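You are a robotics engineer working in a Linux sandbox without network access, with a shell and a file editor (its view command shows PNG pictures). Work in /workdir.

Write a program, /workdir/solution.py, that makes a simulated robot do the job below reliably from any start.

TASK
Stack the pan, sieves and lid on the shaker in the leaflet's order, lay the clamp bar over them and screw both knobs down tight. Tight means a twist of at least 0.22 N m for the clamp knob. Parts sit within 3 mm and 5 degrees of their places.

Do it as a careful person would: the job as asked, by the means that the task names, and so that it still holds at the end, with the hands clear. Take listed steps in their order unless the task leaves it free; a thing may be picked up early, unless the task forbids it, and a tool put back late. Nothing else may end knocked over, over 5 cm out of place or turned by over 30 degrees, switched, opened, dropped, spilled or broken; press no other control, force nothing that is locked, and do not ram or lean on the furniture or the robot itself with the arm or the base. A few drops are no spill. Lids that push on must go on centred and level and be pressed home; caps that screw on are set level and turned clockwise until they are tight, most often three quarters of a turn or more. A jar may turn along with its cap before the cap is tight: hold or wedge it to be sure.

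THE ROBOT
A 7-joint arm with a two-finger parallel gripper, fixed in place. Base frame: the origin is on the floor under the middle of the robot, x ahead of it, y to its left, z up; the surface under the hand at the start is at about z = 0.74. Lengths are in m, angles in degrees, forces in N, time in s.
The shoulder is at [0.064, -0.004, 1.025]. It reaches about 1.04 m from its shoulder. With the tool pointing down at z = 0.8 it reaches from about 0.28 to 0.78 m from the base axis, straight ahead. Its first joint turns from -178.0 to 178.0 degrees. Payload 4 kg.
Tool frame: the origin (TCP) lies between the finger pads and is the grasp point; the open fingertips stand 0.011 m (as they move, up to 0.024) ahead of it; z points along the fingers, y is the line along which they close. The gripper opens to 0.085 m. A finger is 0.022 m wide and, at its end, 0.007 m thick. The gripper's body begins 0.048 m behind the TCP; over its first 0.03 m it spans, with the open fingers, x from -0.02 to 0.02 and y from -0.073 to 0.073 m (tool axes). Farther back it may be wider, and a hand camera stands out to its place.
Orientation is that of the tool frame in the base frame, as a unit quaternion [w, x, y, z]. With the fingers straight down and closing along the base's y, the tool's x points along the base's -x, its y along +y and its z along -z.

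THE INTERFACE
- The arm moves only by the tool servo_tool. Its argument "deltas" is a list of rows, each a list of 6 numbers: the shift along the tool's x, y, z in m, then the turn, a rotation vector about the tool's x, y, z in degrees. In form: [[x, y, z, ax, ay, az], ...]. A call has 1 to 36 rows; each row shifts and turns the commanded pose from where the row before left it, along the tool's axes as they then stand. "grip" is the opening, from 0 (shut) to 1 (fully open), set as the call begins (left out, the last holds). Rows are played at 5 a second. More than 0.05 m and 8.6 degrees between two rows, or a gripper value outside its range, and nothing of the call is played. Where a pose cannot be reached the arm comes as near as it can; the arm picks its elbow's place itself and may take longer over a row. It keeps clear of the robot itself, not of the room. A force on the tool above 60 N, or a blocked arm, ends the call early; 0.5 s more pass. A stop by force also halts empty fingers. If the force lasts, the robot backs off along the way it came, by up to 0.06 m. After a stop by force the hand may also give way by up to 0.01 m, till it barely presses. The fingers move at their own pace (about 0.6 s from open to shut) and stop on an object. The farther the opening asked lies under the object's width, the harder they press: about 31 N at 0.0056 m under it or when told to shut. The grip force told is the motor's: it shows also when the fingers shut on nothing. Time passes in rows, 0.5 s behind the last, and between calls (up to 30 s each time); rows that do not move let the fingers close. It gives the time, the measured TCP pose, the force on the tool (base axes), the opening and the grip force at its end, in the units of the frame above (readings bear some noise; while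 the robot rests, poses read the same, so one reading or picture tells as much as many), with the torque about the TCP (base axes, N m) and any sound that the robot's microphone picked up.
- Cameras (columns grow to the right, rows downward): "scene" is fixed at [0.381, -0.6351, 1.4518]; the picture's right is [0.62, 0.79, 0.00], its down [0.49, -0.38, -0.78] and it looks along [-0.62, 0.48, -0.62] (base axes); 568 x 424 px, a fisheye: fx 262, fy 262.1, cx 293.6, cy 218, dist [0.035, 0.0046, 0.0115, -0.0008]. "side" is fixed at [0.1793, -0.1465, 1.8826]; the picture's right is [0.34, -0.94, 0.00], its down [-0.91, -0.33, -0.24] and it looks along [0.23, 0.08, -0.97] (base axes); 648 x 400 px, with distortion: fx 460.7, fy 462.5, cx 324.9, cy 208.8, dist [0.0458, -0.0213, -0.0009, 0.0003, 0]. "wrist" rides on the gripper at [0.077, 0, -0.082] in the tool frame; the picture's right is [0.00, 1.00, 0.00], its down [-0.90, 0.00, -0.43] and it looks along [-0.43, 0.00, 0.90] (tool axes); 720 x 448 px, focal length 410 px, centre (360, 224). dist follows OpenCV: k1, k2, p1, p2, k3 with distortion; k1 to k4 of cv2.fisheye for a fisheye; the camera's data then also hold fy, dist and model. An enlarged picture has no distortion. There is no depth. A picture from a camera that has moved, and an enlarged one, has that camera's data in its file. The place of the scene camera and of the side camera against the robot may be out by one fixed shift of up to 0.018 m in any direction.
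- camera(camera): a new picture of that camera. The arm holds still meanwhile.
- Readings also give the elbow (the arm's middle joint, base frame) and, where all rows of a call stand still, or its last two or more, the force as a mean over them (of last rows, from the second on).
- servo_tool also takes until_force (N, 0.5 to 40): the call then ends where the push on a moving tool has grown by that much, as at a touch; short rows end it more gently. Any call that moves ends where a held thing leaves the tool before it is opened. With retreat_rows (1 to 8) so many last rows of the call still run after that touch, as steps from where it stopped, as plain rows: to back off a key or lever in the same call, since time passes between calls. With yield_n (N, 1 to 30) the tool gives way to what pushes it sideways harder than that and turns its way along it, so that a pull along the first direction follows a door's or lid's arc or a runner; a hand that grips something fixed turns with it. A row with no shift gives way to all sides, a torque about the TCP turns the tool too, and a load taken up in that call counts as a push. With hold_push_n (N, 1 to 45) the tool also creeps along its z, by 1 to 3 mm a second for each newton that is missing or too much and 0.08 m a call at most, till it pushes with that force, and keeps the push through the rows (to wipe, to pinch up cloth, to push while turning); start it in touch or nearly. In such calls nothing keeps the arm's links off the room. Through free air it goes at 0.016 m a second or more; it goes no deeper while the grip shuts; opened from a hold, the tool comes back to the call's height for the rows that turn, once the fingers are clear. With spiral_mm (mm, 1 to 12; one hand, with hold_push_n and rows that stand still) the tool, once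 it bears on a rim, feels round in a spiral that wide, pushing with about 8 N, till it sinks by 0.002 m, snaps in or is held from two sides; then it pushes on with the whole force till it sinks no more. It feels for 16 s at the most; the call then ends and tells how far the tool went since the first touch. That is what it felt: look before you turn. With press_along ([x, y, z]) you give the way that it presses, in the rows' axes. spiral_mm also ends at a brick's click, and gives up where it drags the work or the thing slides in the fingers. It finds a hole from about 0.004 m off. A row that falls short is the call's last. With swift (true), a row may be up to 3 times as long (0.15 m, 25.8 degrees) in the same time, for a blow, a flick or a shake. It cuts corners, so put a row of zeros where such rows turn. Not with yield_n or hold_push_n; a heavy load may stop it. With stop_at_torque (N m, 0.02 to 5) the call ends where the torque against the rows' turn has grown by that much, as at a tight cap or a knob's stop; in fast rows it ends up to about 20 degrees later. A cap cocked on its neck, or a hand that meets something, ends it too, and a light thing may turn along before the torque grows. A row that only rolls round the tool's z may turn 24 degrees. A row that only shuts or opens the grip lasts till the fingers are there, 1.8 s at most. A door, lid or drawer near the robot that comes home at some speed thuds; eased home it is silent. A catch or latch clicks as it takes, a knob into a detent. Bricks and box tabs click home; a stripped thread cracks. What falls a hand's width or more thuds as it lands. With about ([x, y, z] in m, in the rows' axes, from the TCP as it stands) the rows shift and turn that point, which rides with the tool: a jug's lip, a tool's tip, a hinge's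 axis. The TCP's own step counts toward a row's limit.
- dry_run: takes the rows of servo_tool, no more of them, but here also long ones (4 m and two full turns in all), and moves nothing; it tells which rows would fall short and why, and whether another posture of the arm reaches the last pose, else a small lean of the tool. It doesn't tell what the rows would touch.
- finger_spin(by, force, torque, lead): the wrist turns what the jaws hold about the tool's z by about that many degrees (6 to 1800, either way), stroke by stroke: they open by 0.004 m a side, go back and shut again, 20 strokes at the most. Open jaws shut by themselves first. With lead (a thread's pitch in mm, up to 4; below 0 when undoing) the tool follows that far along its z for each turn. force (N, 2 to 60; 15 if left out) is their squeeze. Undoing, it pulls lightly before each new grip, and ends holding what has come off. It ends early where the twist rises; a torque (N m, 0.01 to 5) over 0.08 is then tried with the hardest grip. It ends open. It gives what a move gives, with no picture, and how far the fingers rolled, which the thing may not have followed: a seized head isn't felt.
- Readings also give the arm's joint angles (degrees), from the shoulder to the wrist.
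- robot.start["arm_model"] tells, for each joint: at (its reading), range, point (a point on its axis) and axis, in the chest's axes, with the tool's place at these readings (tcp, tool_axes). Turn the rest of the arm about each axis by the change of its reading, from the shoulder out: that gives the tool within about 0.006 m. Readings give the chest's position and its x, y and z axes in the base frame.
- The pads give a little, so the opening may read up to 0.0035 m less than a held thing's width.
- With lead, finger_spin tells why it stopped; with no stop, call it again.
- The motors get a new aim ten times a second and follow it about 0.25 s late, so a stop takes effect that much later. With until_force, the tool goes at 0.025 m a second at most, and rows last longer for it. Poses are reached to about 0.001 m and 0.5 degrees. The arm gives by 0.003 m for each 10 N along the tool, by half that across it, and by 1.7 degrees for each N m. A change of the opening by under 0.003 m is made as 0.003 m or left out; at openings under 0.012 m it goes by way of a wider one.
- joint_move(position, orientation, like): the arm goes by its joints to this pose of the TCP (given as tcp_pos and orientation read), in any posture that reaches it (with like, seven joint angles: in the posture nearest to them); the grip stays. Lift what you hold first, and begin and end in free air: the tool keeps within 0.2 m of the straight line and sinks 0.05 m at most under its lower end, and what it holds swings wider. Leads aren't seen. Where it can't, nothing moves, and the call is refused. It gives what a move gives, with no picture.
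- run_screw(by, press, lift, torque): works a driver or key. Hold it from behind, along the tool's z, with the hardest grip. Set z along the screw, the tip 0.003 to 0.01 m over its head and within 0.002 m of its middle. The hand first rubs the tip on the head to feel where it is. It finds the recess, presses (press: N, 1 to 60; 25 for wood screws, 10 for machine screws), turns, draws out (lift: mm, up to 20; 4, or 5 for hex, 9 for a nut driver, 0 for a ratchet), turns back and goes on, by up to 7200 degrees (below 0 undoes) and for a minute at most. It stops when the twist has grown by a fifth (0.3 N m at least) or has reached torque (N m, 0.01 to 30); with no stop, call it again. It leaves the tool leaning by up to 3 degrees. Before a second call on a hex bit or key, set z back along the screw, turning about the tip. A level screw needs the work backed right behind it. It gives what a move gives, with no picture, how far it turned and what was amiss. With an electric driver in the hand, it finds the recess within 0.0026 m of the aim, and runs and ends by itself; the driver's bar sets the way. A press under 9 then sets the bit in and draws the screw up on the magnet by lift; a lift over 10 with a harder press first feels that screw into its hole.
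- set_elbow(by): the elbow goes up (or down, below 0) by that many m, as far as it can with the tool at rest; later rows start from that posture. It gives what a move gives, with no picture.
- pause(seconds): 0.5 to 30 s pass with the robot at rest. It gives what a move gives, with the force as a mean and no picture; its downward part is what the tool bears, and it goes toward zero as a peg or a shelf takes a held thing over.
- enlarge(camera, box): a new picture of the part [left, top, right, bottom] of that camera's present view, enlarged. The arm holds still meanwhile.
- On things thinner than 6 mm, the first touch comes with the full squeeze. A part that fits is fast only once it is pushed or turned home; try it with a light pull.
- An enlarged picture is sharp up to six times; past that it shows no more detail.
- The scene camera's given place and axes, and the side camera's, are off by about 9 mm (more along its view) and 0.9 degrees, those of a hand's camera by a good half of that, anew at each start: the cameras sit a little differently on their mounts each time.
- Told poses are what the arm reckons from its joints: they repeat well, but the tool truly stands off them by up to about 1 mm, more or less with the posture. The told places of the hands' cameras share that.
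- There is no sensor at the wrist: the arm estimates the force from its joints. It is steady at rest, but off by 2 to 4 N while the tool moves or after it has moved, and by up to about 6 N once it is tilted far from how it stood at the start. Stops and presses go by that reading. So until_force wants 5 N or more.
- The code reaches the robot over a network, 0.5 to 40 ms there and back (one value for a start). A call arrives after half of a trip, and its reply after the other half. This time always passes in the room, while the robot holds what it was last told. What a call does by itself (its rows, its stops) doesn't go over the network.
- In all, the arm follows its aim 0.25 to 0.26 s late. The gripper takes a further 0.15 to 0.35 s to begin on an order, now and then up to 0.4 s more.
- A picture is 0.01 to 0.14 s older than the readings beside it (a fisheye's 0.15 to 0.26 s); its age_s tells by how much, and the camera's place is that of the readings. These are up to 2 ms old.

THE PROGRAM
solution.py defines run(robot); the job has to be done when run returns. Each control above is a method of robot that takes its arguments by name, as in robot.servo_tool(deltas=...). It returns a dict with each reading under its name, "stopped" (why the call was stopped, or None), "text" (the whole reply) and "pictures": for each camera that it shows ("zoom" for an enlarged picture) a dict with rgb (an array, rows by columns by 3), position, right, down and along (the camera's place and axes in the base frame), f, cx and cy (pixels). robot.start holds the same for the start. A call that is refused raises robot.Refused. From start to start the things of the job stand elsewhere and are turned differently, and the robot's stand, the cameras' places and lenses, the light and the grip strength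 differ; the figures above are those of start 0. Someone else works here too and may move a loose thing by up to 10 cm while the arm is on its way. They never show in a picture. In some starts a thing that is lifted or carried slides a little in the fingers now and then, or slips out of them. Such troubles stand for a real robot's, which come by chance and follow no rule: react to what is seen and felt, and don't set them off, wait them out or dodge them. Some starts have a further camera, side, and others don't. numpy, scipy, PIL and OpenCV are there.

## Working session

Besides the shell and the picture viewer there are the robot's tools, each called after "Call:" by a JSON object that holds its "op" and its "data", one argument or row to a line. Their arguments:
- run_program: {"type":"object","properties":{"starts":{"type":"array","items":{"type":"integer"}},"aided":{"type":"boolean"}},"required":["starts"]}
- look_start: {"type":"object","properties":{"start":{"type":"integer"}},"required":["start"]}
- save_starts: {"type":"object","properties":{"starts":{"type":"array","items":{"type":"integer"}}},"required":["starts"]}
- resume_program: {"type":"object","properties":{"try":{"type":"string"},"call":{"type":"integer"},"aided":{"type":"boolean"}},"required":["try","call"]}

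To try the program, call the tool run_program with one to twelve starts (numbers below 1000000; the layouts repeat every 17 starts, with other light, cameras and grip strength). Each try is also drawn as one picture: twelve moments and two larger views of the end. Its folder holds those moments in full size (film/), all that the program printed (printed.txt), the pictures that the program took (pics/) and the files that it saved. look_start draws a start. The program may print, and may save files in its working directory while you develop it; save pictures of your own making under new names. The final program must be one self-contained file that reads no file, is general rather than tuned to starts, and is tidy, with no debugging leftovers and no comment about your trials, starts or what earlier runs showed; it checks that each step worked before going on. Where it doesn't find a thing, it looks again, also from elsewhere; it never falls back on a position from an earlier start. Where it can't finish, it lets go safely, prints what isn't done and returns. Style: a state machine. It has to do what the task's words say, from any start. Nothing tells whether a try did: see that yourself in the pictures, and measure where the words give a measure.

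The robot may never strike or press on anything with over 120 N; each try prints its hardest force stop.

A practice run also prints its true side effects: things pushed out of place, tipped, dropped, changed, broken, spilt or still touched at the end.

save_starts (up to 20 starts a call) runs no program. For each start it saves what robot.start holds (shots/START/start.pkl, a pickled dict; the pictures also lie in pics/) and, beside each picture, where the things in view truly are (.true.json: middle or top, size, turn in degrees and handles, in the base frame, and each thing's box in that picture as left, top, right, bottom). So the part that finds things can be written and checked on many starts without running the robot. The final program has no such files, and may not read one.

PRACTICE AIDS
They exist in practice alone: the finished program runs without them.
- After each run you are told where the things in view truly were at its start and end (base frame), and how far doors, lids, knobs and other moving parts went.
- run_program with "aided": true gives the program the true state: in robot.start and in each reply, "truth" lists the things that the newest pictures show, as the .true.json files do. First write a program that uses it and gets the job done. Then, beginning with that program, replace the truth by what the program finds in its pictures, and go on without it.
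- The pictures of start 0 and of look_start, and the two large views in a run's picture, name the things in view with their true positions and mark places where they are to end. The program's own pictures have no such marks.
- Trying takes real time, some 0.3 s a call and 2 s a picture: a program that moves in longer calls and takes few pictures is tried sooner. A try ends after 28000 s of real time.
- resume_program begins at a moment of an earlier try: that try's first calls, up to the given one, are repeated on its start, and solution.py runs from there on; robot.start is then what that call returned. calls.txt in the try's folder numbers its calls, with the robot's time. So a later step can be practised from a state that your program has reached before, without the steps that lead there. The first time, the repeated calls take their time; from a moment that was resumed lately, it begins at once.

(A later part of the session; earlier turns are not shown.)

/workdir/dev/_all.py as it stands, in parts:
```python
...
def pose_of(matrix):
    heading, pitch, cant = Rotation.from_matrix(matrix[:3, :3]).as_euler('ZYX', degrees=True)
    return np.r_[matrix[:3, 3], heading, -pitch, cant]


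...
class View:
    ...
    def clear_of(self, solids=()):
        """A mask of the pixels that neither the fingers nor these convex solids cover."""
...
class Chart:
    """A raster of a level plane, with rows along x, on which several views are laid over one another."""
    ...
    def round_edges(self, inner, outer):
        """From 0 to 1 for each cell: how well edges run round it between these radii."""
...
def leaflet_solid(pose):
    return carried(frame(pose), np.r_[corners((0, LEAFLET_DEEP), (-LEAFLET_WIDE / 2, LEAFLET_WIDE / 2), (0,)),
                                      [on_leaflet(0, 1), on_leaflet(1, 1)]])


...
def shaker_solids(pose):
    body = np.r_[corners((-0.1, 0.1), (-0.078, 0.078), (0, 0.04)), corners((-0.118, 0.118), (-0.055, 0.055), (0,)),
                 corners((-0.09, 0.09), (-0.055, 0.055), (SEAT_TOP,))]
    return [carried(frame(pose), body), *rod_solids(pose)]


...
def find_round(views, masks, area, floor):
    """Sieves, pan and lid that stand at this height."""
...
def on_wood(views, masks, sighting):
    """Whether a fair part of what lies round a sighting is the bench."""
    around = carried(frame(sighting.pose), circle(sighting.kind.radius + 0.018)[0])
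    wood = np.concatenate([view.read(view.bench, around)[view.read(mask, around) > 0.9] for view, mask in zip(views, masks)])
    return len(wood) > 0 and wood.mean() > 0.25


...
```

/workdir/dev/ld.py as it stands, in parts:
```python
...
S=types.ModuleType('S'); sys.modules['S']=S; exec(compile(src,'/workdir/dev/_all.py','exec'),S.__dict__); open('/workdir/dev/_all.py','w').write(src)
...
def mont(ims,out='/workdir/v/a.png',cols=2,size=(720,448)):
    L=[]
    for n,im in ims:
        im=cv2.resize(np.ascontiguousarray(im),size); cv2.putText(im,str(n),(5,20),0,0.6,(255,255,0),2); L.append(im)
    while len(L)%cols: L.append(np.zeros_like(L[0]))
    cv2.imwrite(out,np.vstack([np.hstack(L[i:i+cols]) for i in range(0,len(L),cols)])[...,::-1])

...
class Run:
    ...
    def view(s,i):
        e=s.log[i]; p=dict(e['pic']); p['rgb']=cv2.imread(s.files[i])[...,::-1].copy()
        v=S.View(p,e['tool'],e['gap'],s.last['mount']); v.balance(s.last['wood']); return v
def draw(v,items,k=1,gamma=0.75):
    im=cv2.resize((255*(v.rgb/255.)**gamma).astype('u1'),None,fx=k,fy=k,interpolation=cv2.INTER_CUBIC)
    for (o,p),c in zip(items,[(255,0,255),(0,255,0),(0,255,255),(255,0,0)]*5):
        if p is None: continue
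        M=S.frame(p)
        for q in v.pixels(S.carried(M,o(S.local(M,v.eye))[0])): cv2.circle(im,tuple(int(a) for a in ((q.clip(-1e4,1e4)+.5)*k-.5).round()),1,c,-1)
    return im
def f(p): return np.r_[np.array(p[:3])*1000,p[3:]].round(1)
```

```bash
cd /workdir && cat src/d_plan.py src/e_arm.py
```

```text
# ---------------------------------------------------------------- reach and clearance

SHOULDER, UPPER_ARM, FOREARM, HAND_LONG = np.array([0.06, 0.0, 1.025]), 0.4208, 0.3143, 0.3095
ROOMY, APPROACH, HIGH = 0.03, 0.08, 1.15


def posture(pose):
    """The joint angles, elbow and wrist for a pose, with the elbow up; None if it is out of easy reach."""
    axes = turn(*pose[3:])
    wrist = pose[:3] + HAND_LONG * axes[:, 2]
    x, y, z = wrist - SHOULDER
    bend = np.arccos(np.clip((x * x + y * y + z * z - UPPER_ARM ** 2 - FOREARM ** 2) / (2 * UPPER_ARM * FOREARM), -1, 1))
    swing = np.arctan2(y, x)
    dip = np.arctan2(np.hypot(x, y), z) - np.arctan2(FOREARM * np.sin(bend), UPPER_ARM + FOREARM * np.cos(bend))
    hand = turn(np.degrees(swing), -np.degrees(dip + bend)).T @ axes * [-1, 1, -1]
    joints = np.degrees([swing, dip, 0, bend, -np.arctan2(hand[1, 2], hand[0, 2]), np.arccos(np.clip(hand[2, 2], -1, 1)),
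                         -np.arctan2(hand[2, 1], -hand[2, 0])])
    if not (16 < joints[3] < 141 and 15 < joints[5] < 114 and abs(joints[6]) < 168 and np.hypot(x, y) > 0.1):
        return None
    return joints, SHOULDER + UPPER_ARM * turn(joints[0], -joints[1])[:, 2], wrist


def skin(points, spacing=0.01):
    """Points spread over the surface of the convex hull of these points."""
    cloud = []
    for a, b, c in points[ConvexHull(points).simplices]:
        count = int(max(np.linalg.norm(b - a), np.linalg.norm(c - a), np.linalg.norm(c - b)) / spacing * 1.5) + 2
        u, v = np.triu_indices(count)
        cloud.append(a + np.outer(u, b - a) / (count - 1) + np.outer(count - 1 - v, c - a) / (count - 1))
    cloud = np.concatenate(cloud)
    return np.r_[points, cloud[np.unique(np.round(cloud / spacing), axis=0, return_index=True)[1]]]


@lru_cache(maxsize=None)
def hand_cloud(gap):
    """Points on the fingers, the gripper's body, the camera and its bracket."""
    body = [prism(0.04, 0.075, 0.16), prism(0.046, 0.16, 0.3), corners((0.03, 0.105), (-0.015, 0.015), (0.08, 0.127)),
            corners((0.03, 0.072), (-0.046, 0.046), (0.142, 0.175)), corners((-0.052, -0.03), (-0.02, 0.02), (0.083, 0.133))]
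    return np.concatenate([skin(solid) for solid in finger_solids(gap) + body])


class Room:
    """Convex obstacles on the bench."""

    def __init__(self, solids, bench):
        self.bench = bench
        self.planes = [np.unique(ConvexHull(solid).equations.round(5), axis=0) for solid in solids]
        self.low = np.array([solid.min(0) for solid in solids]) - ROOMY
        self.high = np.array([solid.max(0) for solid in solids]) + ROOMY

    def distance(self, points):
        least = ROOMY
        for index in np.flatnonzero(((self.low < points.max(0)) & (self.high > points.min(0))).all(1)):
            near = points[((points > self.low[index]) & (points < self.high[index])).all(1)]
            if len(near):
                least = min(least, (near @ self.planes[index][:, :3].T + self.planes[index][:, 3]).max(1).min())
        return least

    def clearance(self, poses, cloud):
        """The least distance of hand and arm from the obstacles, up to ROOMY; below 0 if a pose cannot be taken."""
        least = ROOMY
        for pose in poses:
            arm = posture(pose)
            if arm is None:
                return -1.0
            points = carried(frame(pose), cloud)
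            links = np.r_[np.linspace(SHOULDER, arm[1], 20), np.linspace(arm[1], arm[2], 20)] - 0.055 * UP
            least = min(least, self.distance(points), self.distance(links))
            if least < 0 or points[:, 2].min() < self.bench - 0.003:
                return -1.0
        return least


def polar(pose):
    """A pose as radius, bearing, height, heading against the bearing, lean and cant."""
    bearing = np.degrees(np.arctan2(pose[1] - SHOULDER[1], pose[0] - SHOULDER[0]))
    return np.array([np.linalg.norm(pose[:2] - SHOULDER[:2]), bearing, pose[2], wrap(pose[3] - bearing), *pose[4:]])


def unpolar(place):
    return np.r_[SHOULDER[:2] + place[0] * turn(place[1])[:2, 0], place[2], place[1] + place[3], place[4:]]


def sweep(start, end, stride, swivel, eased=False):
    """Poses from just after start to end, on an arc round the base that keeps the wrist within its range."""
    first, last = polar(start), polar(end)
    change = last - first
    length = np.linalg.norm([change[0], np.radians(change[1]) * max(first[0], last[0]), change[2]])
    angle = abs(change[1] + change[3]) + np.linalg.norm(change[4:])
    count = int(max(length / stride, angle / swivel) * (np.pi / 2 if eased else 1)) + 1
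    shares = np.arange(1, count + 1) / count
    return [unpolar(first + share * change) for share in ((1 - np.cos(np.pi * shares)) / 2 if eased else shares)]


def lifted(pose, height):
    """The pose at this height or above, drawn in or out as far as the arm needs."""
    place = polar(pose)
    place[2] = max(height, place[2])
    for shift in sorted(np.arange(-0.3, 0.15, 0.01), key=abs):
        moved = unpolar(place + [shift, 0, 0, 0, 0, 0])
        if posture(moved) is not None:
            return moved
    return unpolar(place)


def plan_route(room, cloud, start, goal):
    """The lowest way up, across and down that is as roomy as its ends allow; None if there is none."""
    ends = [max(room.clearance([pose], cloud), 0.0) for pose in (start, goal)]
    best = -np.inf, None
    for height in room.bench + np.arange(0.09, 0.46, 0.03):
        way = [start, lifted(start, height), lifted(goal, height), goal]
        legs = [room.clearance(sweep(a, b, 0.012, 4), cloud) for a, b in zip(way, way[1:])]
        spare = min(legs[0] - 0.5 * ends[0], legs[1] - 0.8 * ROOMY, legs[2] - 0.5 * ends[1])
        if min(legs) > 0.002 and spare > best[0]:
            best = spare, way[1:]
        if best[0] >= 0:
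            break
    return best[1]


# ---------------------------------------------------------------- grips

def grip_pose(kind, pose, heading, side, lean, cant):
    """The tool's pose that grips a part, with the lowest corner of the fingertips at the kind's height."""
    sunk = 0.008 * abs(np.sin(np.radians(lean))) + (kind.opening / 2 - 0.003) * abs(np.sin(np.radians(cant)))
    pinch = carried(frame(pose), turn(heading - pose[3]) @ [0, side * kind.aside, kind.tips + 0.006 + sunk])
    return np.r_[pinch + turn(heading, lean, cant)[:, 2] * (tip_depth(kind.width) - 0.006), heading, lean, cant]


def backed(pose, by):
    """The tool's pose drawn back along its own axis."""
    return np.r_[pose[:3] + by * turn(*pose[3:])[:, 2], pose[3:]]


def hold_of(grip, pose):
    """A part's frame in the tool's, if the pads turn it halfway square to themselves."""
    pinch = backed(grip, -0.016)
    return np.linalg.inv(frame(backed(np.r_[pinch[:5], pinch[5] / 2], 0.016))) @ frame(pose)


def crowding(clearance):
    return np.inf if clearance < 0.002 else 12 * max(1 - clearance / 0.018, 0) ** 2


def plan_seating(room, kind, hold, seat):
    """The turn of the seat about its axis at which the hand has most room to come down, and its cost."""
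    best, options = (np.inf, None), []
    for heading in seat[3] + np.arange(0, 360, 180 if kind is BAR else 6):
        turned = np.r_[seat[:3], heading, 0, 0]
        tool = pose_of(frame(turned) @ np.linalg.inv(hold))
        options.append(((polar(tool)[3] / 120) ** 2, turned, tool))
    for cost, turned, tool in sorted(options, key=lambda option: option[0]):
        if cost < best[0]:
            rises = np.arange(0, max(room.bench + ROD_TOP + 0.06 - tool[2], 0.05), 0.015)
            cost += crowding(room.clearance([raised(tool, rise) for rise in rises], hand_cloud(kind.opening)))
            best = min(best, (cost, turned), key=lambda choice: choice[0])
    return best


def plan_grip(room, seat_room, kind, pose, seat, now):
    """The grip that is roomy both at the part and at its seat, and leans and turns least; None if there is none."""
    first = pose[3] if kind.period else polar(pose)[1]
    options = []
    for heading in first + np.arange(0, 360, kind.period or 15):
        for side in (1, -1) if kind.aside else (1,):
            for lean in kind.leans:
                for cant in kind.cants:
                    grip = grip_pose(kind, pose, heading, side, lean, cant)
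                    there = np.linalg.norm(backed(grip, APPROACH)[:3] - now[:3]) < 0.015 and abs(wrap(heading - now[3])) < 5
                    cost = (polar(grip)[3] / 120) ** 2 + abs(lean) / 12 + abs(cant) / 3 + (0 if there else 1)
                    options.append((cost, grip, (side, lean)))
    best, seatings = (np.inf, None), {}
    for cost, grip, manner in sorted(options, key=lambda option: option[0]):
        if cost < best[0]:
            way = [backed(grip, by) for by in (0, 0.01, 0.025, 0.05, APPROACH)]
            cost += crowding(min(room.clearance(way, hand_cloud(kind.opening)), room.clearance(way[:1], hand_cloud(kind.width))))
        if cost < best[0]:
            if manner not in seatings:
                seatings[manner] = plan_seating(seat_room, kind, hold_of(grip, pose), seat)[0]
            best = min(best, (cost + seatings[manner], grip), key=lambda choice: choice[0])
    return best[1]


# ---------------------------------------------------------------- the arm

class Setback(Exception):
    """A step did not work as planned."""


class Arm:
    """Moves and pictures in terms of poses; every move starts from the measured pose."""
    FULL_GAP, MOST_ROWS, REST = 0.085, 36, [[0.0] * 6] * 2

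    def __init__(self, robot):
        self.robot = robot
        self.note(robot.start)

    def note(self, reply):
        w, *xyz = reply['orientation']
        self.tool = np.eye(4)
        self.tool[:3, :3], self.tool[:3, 3] = Rotation.from_quat([*xyz, w]).as_matrix() @ TOOL_DOWN, reply['tcp_pos']
        self.pose, self.gap, self.reply = pose_of(self.tool), reply['finger_gap'], reply

    def is_at(self, pose, within):
        return np.linalg.norm(pose[:3] - self.pose[:3]) < within and np.abs(wrap(pose[3:] - self.pose[3:])).max() < 600 * within

    def follow(self, poses, **options):
        """Goes through these poses, one to a row. Returns why the arm stopped early, or None."""
        frames = [self.tool, *map(frame, poses)]
        steps = [np.linalg.inv(before) @ after for before, after in zip(frames, frames[1:])]
        rows = [[*(TOOL_DOWN @ step[:3, 3]), *(TOOL_DOWN @ Rotation.from_matrix(step[:3, :3]).as_rotvec(degrees=True))]
                for step in steps] + self.REST
        for first in range(0, len(rows), self.MOST_ROWS):
            self.note(self.robot.servo_tool(deltas=np.array(rows[first:first + self.MOST_ROWS]).tolist(), **options))
            if self.reply['stopped']:
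                return self.reply['stopped']
        return None

    def line(self, goal, stride):
        change = np.r_[goal[:3] - self.pose[:3], wrap(goal[3:] - self.pose[3:])]
        count = int(max(np.linalg.norm(change[:3]) / stride, np.linalg.norm(change[3:]) / 4)) + 1
        return [self.pose + change * row / count for row in range(1, count + 1)]

    def go(self, poses):
        stopped = self.follow(poses)
        if stopped or not self.is_at(poses[-1], 0.012):
            raise Setback(stopped or 'the arm fell short')

    def swing(self, goal):
        """A long move through free air."""
        self.go(sweep(self.pose, goal, 0.04, 7.5, eased=True))

    def slide(self, goal, stride=0.015):
        """A short, straight move through free air."""
        self.go(self.line(goal, stride))

    def touch(self, goal, stride, force):
        """A straight move that ends at a touch. Returns whether it was stopped."""
        return bool(self.follow(self.line(goal, stride), until_force=force))

    def feel_down(self):
        """Presses down lightly and feels round until what is held sinks into its place."""
        down = TOOL_DOWN @ self.tool[:3, :3].T @ -UP
        self.note(self.robot.servo_tool(deltas=self.REST, hold_push_n=8, spiral_mm=3, press_along=down.tolist()))

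    def set_gap(self, gap):
        self.note(self.robot.servo_tool(deltas=self.REST * 2, grip=min(gap / self.FULL_GAP, 1.0)))

    def is_twisted(self):
        """Whether the joints have drifted from the posture that the plans count on."""
        joints = self.reply['joint angles']
        return joints[1] < -2 or abs(joints[2]) > 40 or posture(self.pose) is None

    def straighten(self):
        """Draws the arm in, with the elbow up and the tool upright. Only high above the bench."""
        goal = unpolar(np.array([0.36, np.clip(polar(self.pose)[1], -60, 60), max(self.pose[2], HIGH), 0, 0, 0]))
        x, y, z, w = Rotation.from_matrix(turn(*goal[3:]) @ TOOL_DOWN).as_quat()
        like = posture(np.r_[goal[:2], HIGH, goal[3:]])[0]
        self.note(self.robot.joint_move(position=goal[:3].tolist(), orientation=[w, x, y, z], like=like.tolist()))

    def spin(self, degrees, torque):
        """Turns a knob. Returns how far the fingers rolled, and whether the twist rose to the torque."""
        self.note(self.robot.finger_spin(by=degrees, force=20, torque=torque, lead=float(np.copysign(1.25, degrees))))
        stopped = self.reply['stopped'] or ''
        if stopped and 'torque' not in stopped:
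            raise Setback(stopped)
        return abs(self.reply['fingers rolled']), bool(stopped)

    def view(self, mount):
        return View(self.robot.camera(camera='wrist')['pictures']['wrist'], self.tool, self.gap, mount)
```

```bash
cd /workdir && cat src/f_job.py; cat dev/foot.py; cat dev/ld.py
```

```text
# ---------------------------------------------------------------- the job

SURVEY = np.array([(0.42, 0.28, 1.16, 0, 12, 0), (0.60, 0.30, 1.17, 0, 32, 0), (0.62, -0.03, 1.17, 0, 32, 0),
                   (0.58, -0.36, 1.17, 0, 32, 0), (0.42, -0.38, 1.16, 0, 12, 0), (0.44, -0.05, 1.16, 0, 12, 0)])
PITCH = SIEVE_HIGH - SIEVE_FOOT
KNOB_SINKS = 0.0065         # how far a knob slips over its rod before the thread begins
KNOB_TURNS, TORQUE = 9, 0.4
TRIES = 12


@dataclass(eq=False)
class Part:
    name: str
    kind: Kind
    seat: np.ndarray            # where it is set down on the shaker
    entry: float                # how far above the seat it first meets something
    pose: np.ndarray = None     # where it was last seen
    missed: bool = False        # it may no longer be there
    tight: bool = False
    placed: bool = False
    setbacks: int = 0

    def is_over_seat(self):
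        return np.linalg.norm(self.pose[:2] - self.seat[:2]) < 0.02


class State(Enum):
    SURVEY = auto()
    READ = auto()
    CHOOSE = auto()
    SEARCH = auto()
    LOCATE = auto()
    PICK = auto()
    CARRY = auto()
    SEAT = auto()
    SCREW = auto()
    VERIFY = auto()
    RECOVER = auto()
    PUT_BACK = auto()
    FINISH = auto()
    GIVE_UP = auto()
    END = auto()


class Job:
    """The state machine. Each state is the method of its name, which returns the next state."""

    def __init__(self, robot):
        self.arm = Arm(robot)
        self.mount, self.bench, self.wood = np.zeros(6), BENCH_ABOUT, None
        self.shaker = self.leaflet = None
        self.part = self.grip = self.hold = None    # the part in work, the tool's pose to grip it, its frame in the tool's
        self.parts, self.views, self.trouble, self.surveys = [], [], '', 0

    def run(self):
        state = State.SURVEY
        while state is not State.END:
            state = self.step(state)

    def step(self, state):
        try:
            return getattr(self, state.name.lower())()
        except (Setback, self.arm.robot.Refused) as setback:
            self.trouble = str(setback)
            return State.END if state in (State.FINISH, State.GIVE_UP) else State.RECOVER

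    # ------------------------------------------------------------ what is where

    def solids(self, parts):
        standing = [carried(frame(part.pose), part.kind.solid) for part in parts if part.pose is not None]
        return [*shaker_solids(self.shaker), leaflet_solid(self.leaflet), *standing]

    def room(self, without=None):
        return Room(self.solids(part for part in self.parts if part is not without), self.bench)

    def seat_room(self):
        return Room([*rod_solids(self.shaker), leaflet_solid(self.leaflet)], self.bench)

    def look(self):
        view = self.arm.view(self.mount)
        view.balance(self.wood)
        return view

    def adjust(self, views):
        calibration = calibrate(views, self.mount, self.bench)
        if calibration is None:
            raise Setback('the camera cannot be calibrated')
        self.mount, self.bench = calibration

    def update(self, views, area=WORK_AREA):
        """Looks for the loose parts in these views, and returns those that are seen."""
        loose = [part for part in self.parts if not part.placed]
        fixed = self.solids(part for part in self.parts if part.placed)
        found = find_parts(views, [view.clear_of(fixed) for view in views], area, self.bench)
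        costs = np.full((len(loose), len(found)), 100.0)
        for row, part in enumerate(loose):
            for column, sighting in enumerate(found):
                moved = 0.05 if part.pose is None else np.linalg.norm(sighting.pose[:2] - part.pose[:2])
                if sighting.doubts.get(part.name, np.inf) < 1.0:
                    costs[row, column] = sighting.doubts[part.name] + min(moved, 0.15) * 5 - sighting.share
        seen = []
        for row, column in zip(*linear_sum_assignment(costs)):
            if costs[row, column] < 100:
                loose[row].pose, loose[row].missed = found[column].pose, False
                seen.append(loose[row])
        return seen

    def resting_place(self):
        """Where the part belongs in the end: a knob is screwed down from its seat to the bar."""
        if self.part.kind is KNOB:
            return np.r_[self.part.seat[:2], self.bench + COLLAR_TOP + BAR_HIGH, self.part.seat[3:]]
        return self.part.seat

    def see_on_shaker(self):
        """Measures how the part sits on the shaker. Returns whether it is seen there."""
        pose, share = fit_seated(self.look(), self.part.kind, self.resting_place())
        if share > 0.5:
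            self.part.pose = pose
        return share > 0.5

    # ------------------------------------------------------------ the hand

    def holds(self):
        return self.hold is not None and self.arm.gap > 0.4 * self.part.kind.width

    def held_pose(self):
        return pose_of(self.arm.tool @ self.hold)

    def tool_at(self, pose, above):
        """The tool's pose that brings the held part so far above a pose."""
        return raised(pose_of(frame(pose) @ np.linalg.inv(self.hold)), above)

    def inspect_hold(self):
        """Measures how the part lies in the fingers."""
        if not self.holds():
            raise Setback(f'the {self.part.name} has left the fingers')
        view = self.look()
        pose, share = fit_held(view, self.part.kind, self.hold)
        if share < 0.5:
            raise Setback(f'the {self.part.name} is not seen in the fingers')
        self.hold = np.linalg.inv(view.tool) @ frame(pose)

    def release(self):
        self.part.pose, self.hold = self.held_pose(), None
        self.arm.set_gap(self.part.kind.opening)

    def route(self, goal):
        cloud = hand_cloud(round(self.arm.gap, 3))
        if self.hold is None:
            return plan_route(self.room(), cloud, self.arm.pose, goal)
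        return plan_route(self.room(self.part), np.r_[cloud, carried(self.hold, skin(self.part.kind.solid))], self.arm.pose, goal)

    def travel(self, goal):
        way = self.route(goal)
        if way is None:
            raise Setback('there is no clear way')
        for pose in way:
            if not self.arm.is_at(pose, 0.004):
                self.arm.swing(pose)

    def withdraw(self):
        """Rises above everything and straightens the arm."""
        if self.arm.pose[2] < HIGH - 0.03:
            above = lifted(self.arm.pose, HIGH)
            for pose in (self.parts and self.route(above)) or [above]:
                self.arm.follow(sweep(self.arm.pose, pose, 0.04, 7.5, eased=True))
        if self.arm.pose[2] < HIGH - 0.05:
            raise Setback('the arm cannot rise')
        self.arm.straighten()

    # ------------------------------------------------------------ states

    def survey(self):
        """Looks over the bench, calibrates the camera and finds the shaker and the leaflet."""
        self.surveys += 1
        self.arm.set_gap(Arm.FULL_GAP)
        views = [self.arm.view(self.mount)]
        self.withdraw()
        for pose in SURVEY + np.array([-0.04, 0.05, 0.02, 8, 3, 0]) * (self.surveys - 1):
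            self.arm.swing(pose)
            views.append(self.arm.view(self.mount))
        self.wood = wood_hue(views)
        for view in views:
            view.balance(self.wood)
        self.adjust(views)
        shaker, self.leaflet = find_shaker(views, self.bench), find_leaflet(views, self.bench)
        if shaker is None or self.leaflet is None:
            raise Setback('the shaker or the leaflet is not found')
        for heading in (-90, 0, 90):
            self.arm.swing(np.r_[shaker[:2], self.bench + 0.34, polar(shaker)[1] + heading, 8, 0])
            views.append(self.look())
        self.adjust(views)
        close = views[-3:]
        self.shaker, share = fit_outline(close, [view.clear_of() for view in close], shaker_outline,
                                         np.r_[shaker[:2], self.bench, shaker[3:]], [0.002, 0.002, 0, 1, 0, 0], 8)
        if share < 0.4:
            raise Setback('the shaker is not seen clearly')
        self.leaflet[2], self.views = self.bench, views
        return State.READ

    def read(self):
        """Reads the order from the leaflet and lists the parts with their seats."""
        for back, aside in ((0.18, 0.0), (0.25, 0.1), (0.15, -0.1)):
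            x, y, _ = carried(frame(self.leaflet), [-back, aside, 0])
            self.travel(lifted(np.array([x, y, self.bench + 0.42, self.leaflet[3], 48, 0]), 0))
            colours = read_order(self.look(), self.leaflet)
            if colours:
                break
        else:
            raise Setback('the leaflet cannot be read')

        def seat(height, along=0.0):
            return np.r_[carried(frame(self.shaker), [along, 0, height]), self.shaker[3:]]

        names = ['pan', *(f'{colour} sieve' for colour in colours)]
        self.parts = [Part(name, SIEVE if level else PAN, seat(PLATE + level * PITCH), SIEVE_FOOT)
                      for level, name in enumerate(names)]
        self.parts.append(Part('lid', LID, seat(PLATE + len(names) * PITCH), SIEVE_FOOT))
        self.parts.append(Part('bar', BAR, seat(COLLAR_TOP), ROD_TOP - COLLAR_TOP))
        self.parts += [Part('knob', KNOB, seat(ROD_TOP - KNOB_SINKS, side * ROD_SPAN), KNOB_SINKS) for side in (-1, 1)]
        self.update(self.views)
        return State.CHOOSE

    def choose(self):
        """Takes up the first part that is not yet in its place."""
        self.part = next((part for part in self.parts if not part.placed), None)
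        if self.part is None:
            return State.FINISH
        if self.arm.is_twisted():
            self.withdraw()
        return State.SEARCH if self.part.pose is None or self.part.missed else State.LOCATE

    def search(self):
        """Looks for the part from high above its last place, and then all over the bench."""
        part = self.part
        self.arm.set_gap(Arm.FULL_GAP)
        rounds = [SURVEY + np.array([-0.02, 0.03, 0, 6, 2, 0]) * (part.setbacks % 3)]
        if part.pose is not None:
            rounds.insert(0, [lifted(np.r_[part.pose[:3], polar(part.pose)[1], 20, 0], self.bench + 0.33)])
        for poses in rounds:
            views = []
            for pose in poses:
                self.travel(pose)
                views.append(self.look())
            if part in self.update(views):
                return State.LOCATE
        part.pose = None
        raise Setback(f'the {part.name} is not found')

    def locate(self):
        """Hovers over the part and looks where it and its neighbours now are."""
        part = self.part
        self.arm.set_gap(part.kind.opening)
        for looks in range(4):
            on_shaker = part.is_over_seat()
            room = self.seat_room() if on_shaker else self.room(part)
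            self.grip = plan_grip(room, self.seat_room(), part.kind, part.pose, part.seat, self.arm.pose)
            part.missed = self.grip is None
            if part.missed:
                raise Setback(f'there is no way to grip the {part.name}')
            if looks and self.arm.is_at(backed(self.grip, APPROACH), 0.015):
                return State.PICK
            self.travel(backed(self.grip, APPROACH))
            if on_shaker:
                part.missed = not self.see_on_shaker()
            else:
                part.missed = part not in self.update([self.look()], part.pose[:2] + np.array([[-0.22], [0.22]]))
            if part.missed:
                raise Setback(f'the {part.name} is no longer there')
        raise Setback(f'the {part.name} does not stay in its place')

    def pick(self):
        """Grips the part and lifts it; a knob that is on its rod already stays there."""
        part, arm = self.part, self.arm
        arm.slide(backed(self.grip, 0.04))
        if arm.touch(self.grip, 0.005, 10):
            raise Setback(f'the fingers met something on their way to the {part.name}')
        hold = hold_of(arm.pose, part.pose)
        arm.set_gap(0.0)
        if abs(arm.gap - part.kind.width) > 0.0025 + 0.1 * part.kind.width:
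            raise Setback(f'the {part.name} is not gripped')
        self.hold = hold
        if part.kind is KNOB and part.is_over_seat():
            return State.SEAT
        arm.slide(raised(self.grip, 0.008 + (part.entry if part.is_over_seat() else SIEVE_FOOT)), 0.005)
        arm.slide(backed(self.grip, APPROACH))
        return State.CARRY

    def carry(self):
        """Brings the part over its seat and lines it up by what the camera shows of it."""
        part = self.part
        self.inspect_hold()
        seat = plan_seating(self.seat_room(), part.kind, self.hold, part.seat)[1]
        if seat is None:
            raise Setback(f'there is no room to set the {part.name} down')
        part.seat = seat
        self.travel(self.tool_at(seat, part.entry + 0.02))
        for _ in range(3):
            before = self.tool_at(seat, 0)
            self.inspect_hold()
            self.arm.slide(self.tool_at(seat, part.entry + 0.005), 0.005)
            if np.abs((self.tool_at(seat, 0) - before) / [1, 1, 1, 1e3, 1e3, 1e3]).max() < 0.002:
                break
        self.arm.slide(self.tool_at(seat, part.entry + 0.003), 0.002)
        return State.SEAT

    def seat(self):
        """Lowers the part until it bears on its seat, and lets go only if it has sunk all the way."""
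        part, arm = self.part, self.arm

        def is_high():
            return self.holds() and self.held_pose()[2] - part.seat[2] > 0.0025

        if is_high():
            arm.touch(raised(arm.pose, part.seat[2] - 0.003 - self.held_pose()[2]), 0.0015, 6)
        if is_high() and part.kind in (BAR, KNOB):
            arm.feel_down()
        if is_high():
            arm.slide(self.tool_at(self.held_pose(), part.entry + 0.01), 0.005)
            raise Setback(f'the {part.name} does not sink into its seat')
        if not self.holds():
            raise Setback(f'the {part.name} has left the fingers')
        self.release()
        return State.SCREW if part.kind is KNOB else State.VERIFY

    def screw(self):
        """Sets the hand upright on the knob's axis and turns until the twist holds at a second try."""
        part, arm = self.part, self.arm
        part.pose[:2], part.pose[4:], part.tight = part.seat[:2], 0, False
        arm.slide(grip_pose(KNOB, part.pose, arm.pose[3], 1, 0, 0), 0.003)
        turned = 0.0
        while not part.tight and turned < 360 * KNOB_TURNS:
            rolled, stopped = arm.spin(720, TORQUE)
            turned += max(rolled, 90)
            if stopped:
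                rolled, stopped = arm.spin(60, TORQUE)
                part.tight = stopped and rolled < 15
        return State.VERIFY

    def verify(self):
        """Rises from the part and checks that it sits in its place."""
        part, place = self.part, self.resting_place()
        self.arm.slide(raised(self.arm.pose, max(self.tool_height(place) + 0.06 - self.arm.pose[2], 0)))
        part.missed = not self.see_on_shaker()
        if part.missed:
            raise Setback(f'the {part.name} is not seen in its place')
        if np.linalg.norm(part.pose[:3] - place[:3]) > (0.0035 if part.kind is KNOB else 0.0025) or tilt_of(part.pose) > 3:
            raise Setback(f'the {part.name} sits askew or high')
        if part.kind is KNOB and not part.tight:
            raise Setback('the knob is not tight')
        part.placed = True
        return State.CHOOSE

    def tool_height(self, pose):
        return grip_pose(self.part.kind, pose, 0, 1, 0, 0)[2]

    def recover(self):
        """Decides how to go on after a setback, and frees the empty hand."""
        part, arm = self.part, self.arm
        if part is None:
            return State.SURVEY if self.surveys < 3 else State.GIVE_UP
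        part.setbacks += 1
        if part.setbacks > TRIES + 2:
            return State.GIVE_UP
        if self.holds():
            return State.CARRY if part.setbacks % 3 and part.setbacks < TRIES else State.PUT_BACK
        if self.hold is not None:
            self.release()
            if part.is_over_seat():
                return State.VERIFY
            part.pose, part.missed = np.r_[part.pose[:2], self.bench, part.pose[3], 0, 0], True
        if self.grip is not None and np.linalg.norm(arm.pose[:3] - self.grip[:3]) < APPROACH / 2:
            arm.set_gap(part.kind.opening)
            arm.slide(backed(self.grip, APPROACH))
        elif part.kind is KNOB and np.linalg.norm(arm.pose[:2] - part.seat[:2]) < 0.02:
            arm.set_gap(part.kind.opening)
            if arm.pose[2] < self.tool_height(part.seat) + 0.03:
                return State.VERIFY
        return State.CHOOSE if part.setbacks < TRIES else State.GIVE_UP

    def put_back(self):
        """Sets the held part down on a free spot of the bench, where it can be gripped anew."""
        part, room, held = self.part, self.room(self.part), self.held_pose()
        needed = skin(prism(np.abs(part.kind.solid[:, 0]).max() + 0.01, 0.005, SIEVE_HIGH))
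        spots = [unpolar(np.array([radius, bearing, self.bench, polar(held)[3], 0, 0]))
                 for radius in (0.3, 0.38, 0.46, 0.54) for bearing in range(-50, 51, 8)]
        for spot in sorted(spots, key=lambda spot: np.linalg.norm(spot[:2] - held[:2])):
            if room.distance(needed + spot[:3]) >= ROOMY:
                spot = plan_seating(room, part.kind, self.hold, spot)[1]
                if spot is not None:
                    self.travel(self.tool_at(spot, 0.04))
                    self.arm.touch(self.tool_at(spot, -0.01), 0.003, 6)
                    self.release()
                    self.arm.slide(backed(self.arm.pose, APPROACH))
                    return State.CHOOSE if part.setbacks < TRIES else State.GIVE_UP
        raise Setback(f'there is no free spot for the {part.name}')

    def finish(self):
        self.withdraw()
        return State.END

    def give_up(self):
        """Tells what is left, sets down what is held and takes the hand away."""
        print('Not done:', ', '.join(part.name for part in self.parts if not part.placed) or 'everything', '-', self.trouble)
        if self.holds():
            self.arm.touch(raised(self.arm.pose, self.bench - 0.01 - self.held_pose()[2]), 0.005, 6)
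            self.release()
            self.arm.slide(backed(self.arm.pose, APPROACH))
        return State.FINISH


def run(robot):
    Job(robot).run()


# ======== development only
import pickle as _pk, traceback as _tb, time as _tm, base64 as _b64
np.set_printoptions(suppress=True, precision=1, linewidth=250)
_L = open('out.txt', 'w', buffering=1); _LOG = []; _J = {}; _SNAPS = {}; _RESUME = None; _EXPERIMENT = None; _HOOK = None
def _say(*a): print(*a, file=_L)
def _f(p): return None if p is None else np.r_[np.array(p[:3]) * 1000, p[3:]]
def _d(p, q): return np.r_[(p[:3] - q[:3]) * 1000, wrap(p[3:] - q[3:])]
class _Spy:
    def __init__(s, r): s.r = r; s.start = r.start; s.Refused = r.Refused; s.n = 0; s.truth = None
    def __getattr__(s, name):
        def call(**kw):
            s.n += 1
            try: rep = getattr(s.r, name)(**kw)
            except s.r.Refused as e: _say('   REFUSED', name, e); print('REFUSED', name, str(e)[:100]); raise
            if rep.get('truth'): s.truth = rep['truth']
            if name in ('camera', 'enlarge'):
                j = _J['j']; p = dict(list(rep['pictures'].values())[0]); p['rgb'] = None
                _LOG.append(dict(call=s.n, state=_J.get('s'), part=j.part.name if j.part else None, pic=p, tool=j.arm.tool, gap=j.arm.gap, mount=j.mount.copy(), bench=j.bench, wood=j.wood,
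                                 hold=j.hold, truth=rep.get('truth'), shaker=j.shaker, leaflet=j.leaflet, parts=[(q.name, None if q.pose is None else q.pose.copy(), q.seat.copy(), q.placed) for q in j.parts]))
                _say(f'   #{s.n} pic {len(_LOG) - 1}')
            else:
                w, *xyz = rep['orientation']; T = np.eye(4); T[:3, :3] = Rotation.from_quat([*xyz, w]).as_matrix() @ TOOL_DOWN; T[:3, 3] = rep['tcp_pos']
                _say(f'   #{s.n}', name[:5], len(kw.get('deltas', [])), {k: v for k, v in kw.items() if k in ('grip', 'until_force', 'spiral_mm', 'by')} or '', f"t{rep['t']:.0f}", _f(pose_of(T)),
                     f"g{rep['finger_gap'] * 1000:.1f}", np.array(rep['contact_force']), np.round(rep['joint angles']).astype(int), rep.get('fingers rolled', ''), (rep['stopped'] or '')[:190])
                if 'spiral_mm' in kw: _say('   spiral', rep['text'][:400].replace('\n', ' | '))
            return rep
        return call
_step, _fit, _find = Job.step, fit_outline, find_parts
_KINDS = dict(SIEVE=SIEVE, PAN=PAN, LID=LID, BAR=BAR, KNOB=KNOB)
def _snap(j, state):
    d = {k: v for k, v in j.__dict__.items() if k not in ('arm', 'views', 'parts', 'part')}
    parts = [{**p.__dict__, 'kind': next(n for n, k in _KINDS.items() if k is p.kind)} for p in j.parts]
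    return _pk.dumps((state.name, d, parts, j.parts.index(j.part) if j.part else None))
def _st(self, state):
    _J['s'] = state.name; _say(state.name, self.part.name if self.part else ''); _SNAPS.setdefault(self.arm.robot.n, _snap(self, state)); t0 = _tm.process_time()
    nxt = (_HOOK and _HOOK(self, state)) or _step(self, state)
    if _tm.process_time() - t0 > 8: _say('  cpu', round(_tm.process_time() - t0))
    if nxt is State.RECOVER:
        why = 'slip z%.0f' % ((self.arm.pose[2] - self.bench) * 1000) if 'left the tool' in self.trouble else self.trouble[:70]
        _say('  !!', self.trouble); print(f'#{self.arm.robot.n}', state.name, self.part and self.part.name, '-', why)
    if state is State.SURVEY: _say('  mount', self.mount[:3] * 1000, np.degrees(self.mount[3:]), self.bench, _f(self.shaker), _f(self.leaflet))
    if state is State.SEAT and self.part.pose is not None: _say('  seat err', self.part.name, _d(self.part.pose, self.part.seat))
    if state is State.VERIFY and self.part.pose is not None: _say('  verify err', self.part.name, _d(self.part.pose, self.resting_place()))
    return nxt
Job.step = _st
_fh, _fs = fit_held, fit_seated
def fit_held(view, kind, hold, *a):
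    p, s = _fh(view, kind, hold, *a); _say('  held', _J['j'].part.name, _f(pose_of(hold)), '->', _f(pose_of(np.linalg.inv(view.tool) @ frame(p))), round(s, 2)); return p, s
def fit_seated(view, kind, pose, *a):
    p, s = _fs(view, kind, pose, *a); _say('  seated', _J['j'].part.name, _d(p, pose), round(s, 2)); return p, s
def find_parts(*a):
    F = _find(*a); _say('  found', *[f"{min(f.doubts, key=f.doubts.get, default='?')}{_f(f.pose)[[0, 1, 3]]}s{f.share:.2f}d{min(f.doubts.values(), default=9):.2f}" for f in F]); return F
def run(robot):
    j = _J['j'] = Job(_Spy(robot))
    try:
        if _RESUME:
            j.arm.robot.n = _RESUME[0]; name, d, parts, at = _pk.loads(_b64.b64decode(_RESUME[1])); j.__dict__.update(d)
            j.parts = [Part(**{k: v for k, v in {**p, 'kind': _KINDS[p['kind']]}.items() if k in Part.__dataclass_fields__}) for p in parts]; j.part = None if at is None else j.parts[at]; state = State[name]
            if _EXPERIMENT: state = _EXPERIMENT(j, state) or State.END
            while state is not State.END: state = j.step(state)
        else: j.run()
    except Exception: _tb.print_exc(); _say(_tb.format_exc())
    _pk.dump(_LOG, open('log.pkl', 'wb')); _pk.dump(_SNAPS, open('snaps.pkl', 'wb'))
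import sys,glob,pickle,types,numpy as np,cv2,time
np.set_printoptions(suppress=True,precision=4,linewidth=200)
src=''.join(open(f).read() for f in sorted(glob.glob('/workdir/src/*.py')))
S=types.ModuleType('S'); sys.modules['S']=S; exec(compile(src,'/workdir/dev/_all.py','exec'),S.__dict__); open('/workdir/dev/_all.py','w').write(src)
def toolof(r):
    q=r['orientation']; T=np.eye(4); T[:3,:3]=S.Rotation.from_quat([q[1],q[2],q[3],q[0]]).as_matrix()@S.TOOL_DOWN; T[:3,3]=r['tcp_pos']; return T
def mkview(p,r,mount=np.zeros(6)):
    return S.View(p,toolof(r),r['finger_gap'],mount)
def survey(path):
    log=pickle.load(open(path,'rb'))
    V={l[0]:mkview(l[1],l[2]) for l in log}
    h=S.wood_hue(list(V.values()))
    for v in V.values(): v.balance(h)
    T={}
    for l in log:
        for t in l[3] or []: T[(t['name'],tuple(t['centre']))]=t
    return V,h,list(T.values())
SURV=['/workdir/runs/006_start2/log.pkl']+sorted(glob.glob('/workdir/runs/010_*/log.pkl'))
def mont(ims,out='/workdir/v/a.png',cols=2,size=(720,448)):
    L=[]
    for n,im in ims:
        im=cv2.resize(np.ascontiguousarray(im),size); cv2.putText(im,str(n),(5,20),0,0.6,(255,255,0),2); L.append(im)
    while len(L)%cols: L.append(np.zeros_like(L[0]))
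    cv2.imwrite(out,np.vstack([np.hstack(L[i:i+cols]) for i in range(0,len(L),cols)])[...,::-1])

def calibrated(path):
    V,h,T=survey(path); m,z=pickle.load(open('/workdir/dev/M2.pkl','rb'))[path]
    for v in V.values(): v.remount(m)
    return V,z,T
class Run:
    def __init__(s,name):
        s.dir=glob.glob(f'/workdir/runs/{name}')[0]; s.log=pickle.load(open(s.dir+'/log.pkl','rb'))
        s.files=[f for f in sorted(glob.glob(s.dir+'/pics/*_wrist.png')+glob.glob(s.dir+'/pics/*_zoom.png'),key=lambda f:int(f.split('/')[-1].split('_')[0])) if '/000_' not in f]
        s.files=s.files[-len(s.log):]; s.last=s.log[-1]
    def view(s,i):
        e=s.log[i]; p=dict(e['pic']); p['rgb']=cv2.imread(s.files[i])[...,::-1].copy()
        v=S.View(p,e['tool'],e['gap'],s.last['mount']); v.balance(s.last['wood']); return v
def draw(v,items,k=1,gamma=0.75):
    im=cv2.resize((255*(v.rgb/255.)**gamma).astype('u1'),None,fx=k,fy=k,interpolation=cv2.INTER_CUBIC)
    for (o,p),c in zip(items,[(255,0,255),(0,255,0),(0,255,255),(255,0,0)]*5):
        if p is None: continue
        M=S.frame(p)
        for q in v.pixels(S.carried(M,o(S.local(M,v.eye))[0])): cv2.circle(im,tuple(int(a) for a in ((q.clip(-1e4,1e4)+.5)*k-.5).round()),1,c,-1)
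    return im
def f(p): return np.r_[np.array(p[:3])*1000,p[3:]].round(1)
```

```bash
cd /workdir && ls runs | tail -20 && cat > dev/t30.py <<'E'
import sys; sys.path.insert(0,'/workdir/dev')
from ld import *
R=Run('015_start107'); 
for i,e in enumerate(R.log): print(i,e['call'],e['state'],e['part'],f(S.pose_of(e['tool'])))
i=11; v=R.view(i); e=R.log[i]
for t in e['truth']: print(t['name'],t['centre'])
bench=R.last['bench']
p=[q for q in e['parts'] if q[0]=='pan'][0][1]
fixed=[*S.shaker_solids(e['shaker']),S.leaflet_solid(e['leaflet'])]
m=[v.clear_of(fixed)]
area=p[:2]+np.array([[-.22],[.22]])
F=S.find_round([v],m,area,bench)
for s in F: print(s.kind is S.LID, f(s.pose), s.share, {k:round(float(x),2) for k,x in s.doubts.items()}, S.on_wood([v],m,s))
print(f(p))
ch=S.Chart([v],m,area,bench+S.SIEVE_HIGH); re=ch.round_edges(.037,.041); print(re.max())
mont([(i,draw(v,[(S.pan_outline,p)])),('m',np.dstack([m[0]*255]*3).astype('u1')),('re',np.dstack([(re.clip(0,1)*255)]*3).astype('u1')),('bench',np.dstack([v.bench*255]*3).astype('u1'))])
E
python3 dev/t30.py; grep -n "found\|!!" runs/015_start107/out.txt | head -30
```

```text
010_start27
010_start29
010_start30
011_start2
012_start2
013_start2
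014_start100
014_start101
014_start102
014_start103
014_start105
014_start106
015_start101
015_start102
015_start103
015_start104
015_start105
015_start107
015_start108
015_start109
0 2 SURVEY None [ 381.5  257.  1125.3  180.    -0.     0. ]
1 5 SURVEY None [ 420.5  279.9 1160.5   -0.5   12.1   -0.1]
2 7 SURVEY None [ 600.2  300.8 1169.7    0.2   31.7   -0.2]
3 9 SURVEY None [ 620.5  -30.  1169.6    0.    32.2    0.4]
4 11 SURVEY None [ 579.7 -360.  1171.2    0.4   32.2   -0.5]
5 13 SURVEY None [ 419.6 -378.9 1160.    -0.2   12.1    0. ]
6 15 SURVEY None [ 439.3  -50.2 1161.4   -0.2   12.1    0.1]
7 17 SURVEY None [ 591.4  -99.2 1078.1 -100.2    8.3   -0.2]
8 19 SURVEY None [ 590.4  -99.6 1079.4  -11.     8.     0.3]
9 21 SURVEY None [ 590.8  -99.5 1079.8   79.6    7.8    0.1]
10 23 READ None [ 646.8  314.8 1160.1   -8.    47.9    0.3]
11 26 LOCATE pan [705.3 146.1 856.1  54.5 -10.1  -0.1]
12 29 SEARCH pan [ 725.7  109.6 1069.7    9.2   20.1    0.1]
13 32 LOCATE pan [704.5 146.7 854.8  54.1 -10.4  -0.1]
14 35 SEARCH pan [ 725.7  110.5 1068.3    9.9   20.2    0.1]
15 38 LOCATE pan [703.7 146.5 855.7  54.2 -10.1  -0. ]
16 41 SEARCH pan [ 725.8  108.8 1069.6    9.5   20.     0.2]
17 44 LOCATE pan [704.3 147.  854.7  54.1 -10.    0.1]
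18 47 SEARCH pan [ 725.6  110.1 1069.     9.8   20.    -0.1]
19 50 LOCATE pan [704.2 146.7 854.5  54.1  -9.6  -0.1]
20 53 SEARCH pan [ 726.5  111.5 1069.3    9.6   19.8   -0.3]
21 56 LOCATE pan [704.  147.  854.7  54.4 -10.   -0.2]
22 59 SEARCH pan [ 726.4  109.8 1068.7    9.6   19.5    0.1]
23 62 LOCATE pan [704.8 146.8 854.7  54.7  -9.9   0.3]
24 65 SEARCH pan [ 725.2  110.6 1069.3    9.3   20.    -0.1]
25 68 LOCATE pan [704.6 146.7 854.4  54.3  -9.7  -0.3]
26 71 SEARCH pan [ 727.3  109.9 1069.4    9.3   19.8    0.5]
27 74 LOCATE pan [705.2 146.4 854.1  54.2 -10.2  -0.3]
28 77 SEARCH pan [ 725.   109.7 1069.     9.7   19.9    0.1]
29 80 LOCATE pan [705.  147.1 854.6  54.5 -10.1  -0.1]
30 83 SEARCH pan [ 726.3  109.5 1069.4    9.3   20.1    0.2]
31 86 LOCATE pan [704.2 146.1 854.7  54.6  -9.9   0.2]
32 89 SEARCH pan [ 725.6  110.9 1069.7    9.4   20.    -0.3]
33 92 LOCATE pan [704.8 146.7 854.7  54.5 -10.   -0.1]
catch pan [0.725, 0.11, 0.752]
purple sieve [0.59, 0.1, 0.752]
blue sieve [0.446, -0.09, 0.752]
green sieve [0.727, 0.245, 0.752]
yellow sieve [0.502, -0.477, 0.752]
orange sieve [0.746, -0.035, 0.752]
red sieve [0.801, -0.438, 0.752]
white sieve [0.435, 0.036, 0.752]
sieve lid [0.586, -0.354, 0.754]
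clamp bar [0.785, -0.232, 0.746]
clamp knob [0.433, -0.203, 0.75]
clamp knob [0.579, 0.261, 0.75]
leaflet [0.916, 0.273, 0.873]
False [589.5 100.2 739.5   0.   -0.    0. ] 0.8643256821377481 {'purple sieve': 0.08, 'blue sieve': 2.72, 'green sieve': 4.85, 'yellow sieve': 5.7, 'orange sieve': 4.25, 'red sieve': 3.06, 'white sieve': 4.32, 'pan': 3.12} True
[726.3 110.1 739.5   0.   -0.    0. ]
0.4594547505799361
27:  found bar[ 785.9 -231.4   87.7]s0.87d0.00 knob[ 434.3 -202.5   -2.3]s0.84d0.00 knob[579.7 261.5  17.6]s0.84d0.00 lid[ 587. -354.    0.]s0.84d0.00 white sieve[435.6  35.9   0. ]s0.83d0.08 yellow sieve[ 502.4 -477.1    0. ]s0.81d0.03 red sieve[ 802. -438.    0.]s0.76d0.03 orange sieve[746.9 -34.2   0. ]s0.74d0.31 green sieve[727.7 245.9   0. ]s0.72d0.13 purple sieve[591.1 100.9   0. ]s0.71d0.09 blue sieve[446.8 -89.7   0. ]s0.70d0.01 pan[726.3 110.1   0. ]s0.66d0.02
34:  found purple sieve[589.5 100.2   0. ]s0.86d0.08
35:  !! the pan is no longer there
42:  found bar[ 785.6 -230.8   87.8]s0.93d0.00 orange sieve[746.2 -34.4   0. ]s0.87d0.49 green sieve[727.2 246.4   0. ]s0.81d0.19 purple sieve[590.5 101.2   0. ]s0.73d0.30 pan[725.8 110.5   0. ]s0.70d0.20
47:  found white sieve[609.  109.9   0. ]s0.44d0.47
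48:  !! the pan is no longer there
55:  found bar[ 785.6 -231.2   87.7]s0.92d0.00 orange sieve[746.4 -34.7   0. ]s0.84d0.46 green sieve[727.4 246.    0. ]s0.80d0.17 purple sieve[590.7 101.    0. ]s0.73d0.21 pan[725.9 110.2   0. ]s0.70d0.20
60:  found white sieve[608.6 109.9   0. ]s0.43d0.49
61:  !! the pan is no longer there
68:  found bar[ 785.4 -231.    87.8]s0.92d0.00 orange sieve[746.  -34.5   0. ]s0.85d0.50 green sieve[727.1 246.3   0. ]s0.79d0.15 purple sieve[590.4 101.1   0. ]s0.74d0.21 pan[725.6 110.4   0. ]s0.66d0.20
73:  found white sieve[608.5 110.4   0. ]s0.43d0.47
74:  !! the pan is no longer there
81:  found bar[ 785.4 -230.9   87.8]s0.92d0.00 orange sieve[746.1 -34.5   0. ]s0.85d0.45 green sieve[727.1 246.2   0. ]s0.80d0.16 purple sieve[590.5 101.1   0. ]s0.73d0.27 pan[725.7 110.4   0. ]s0.69d0.19
86:  found white sieve[608.5 110.4   0. ]s0.42d0.48
87:  !! the pan is no longer there
94:  found bar[ 785.6 -230.9   87.8]s0.92d0.00 orange sieve[746.3 -34.5   0. ]s0.85d0.59 green sieve[727.4 246.2   0. ]s0.81d0.21 purple sieve[590.7 101.2   0. ]s0.72d0.29 pan[725.9 110.4   0. ]s0.70d0.20
99:  found purple sieve[589.7 100.4   0. ]s0.88d0.05
100:  !! the pan is no longer there
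107:  found bar[ 785.8 -231.1   87.8]s0.92d0.00 orange sieve[746.4 -34.5   0. ]s0.84d0.43 green sieve[727.5 246.2   0. ]s0.80d0.14 purple sieve[590.7 101.1   0. ]s0.74d0.27 pan[726.  110.3   0. ]s0.71d0.19
112:  found purple sieve[589.9 100.6   0. ]s0.87d0.05
113:  !! the pan is no longer there
120:  found bar[ 785.5 -231.    87.8]s0.92d0.00 orange sieve[746.1 -34.5   0. ]s0.83d0.26 green sieve[727.2 246.1   0. ]s0.80d0.16 purple sieve[590.6 101.    0. ]s0.74d0.32 pan[725.7 110.3   0. ]s0.70d0.19
125:  found white sieve[608.7 110.    0. ]s0.39d0.48
126:  !! the pan is no longer there
133:  found bar[ 785.6 -230.8   87.8]s0.93d0.00 orange sieve[746.3 -34.4   0. ]s0.83d0.54 green sieve[727.3 246.2   0. ]s0.80d0.16 purple sieve[590.7 101.1   0. ]s0.71d0.20 pan[725.8 110.4   0. ]s0.67d0.20
138:  found purple sieve[589.5 100.6   0. ]s0.85d0.09
139:  !! the pan is no longer there
146:  found bar[ 785.7 -231.    87.8]s0.92d0.00 orange sieve[746.4 -34.5   0. ]s0.86d0.48 green sieve[727.5 246.2   0. ]s0.79d0.12 purple sieve[590.8 101.1   0. ]s0.71d0.27 pan[726.  110.3   0. ]s0.71d0.19
151:  found purple sieve[589.4 100.2   0. ]s0.86d0.05
152:  !! the pan is no longer there
```

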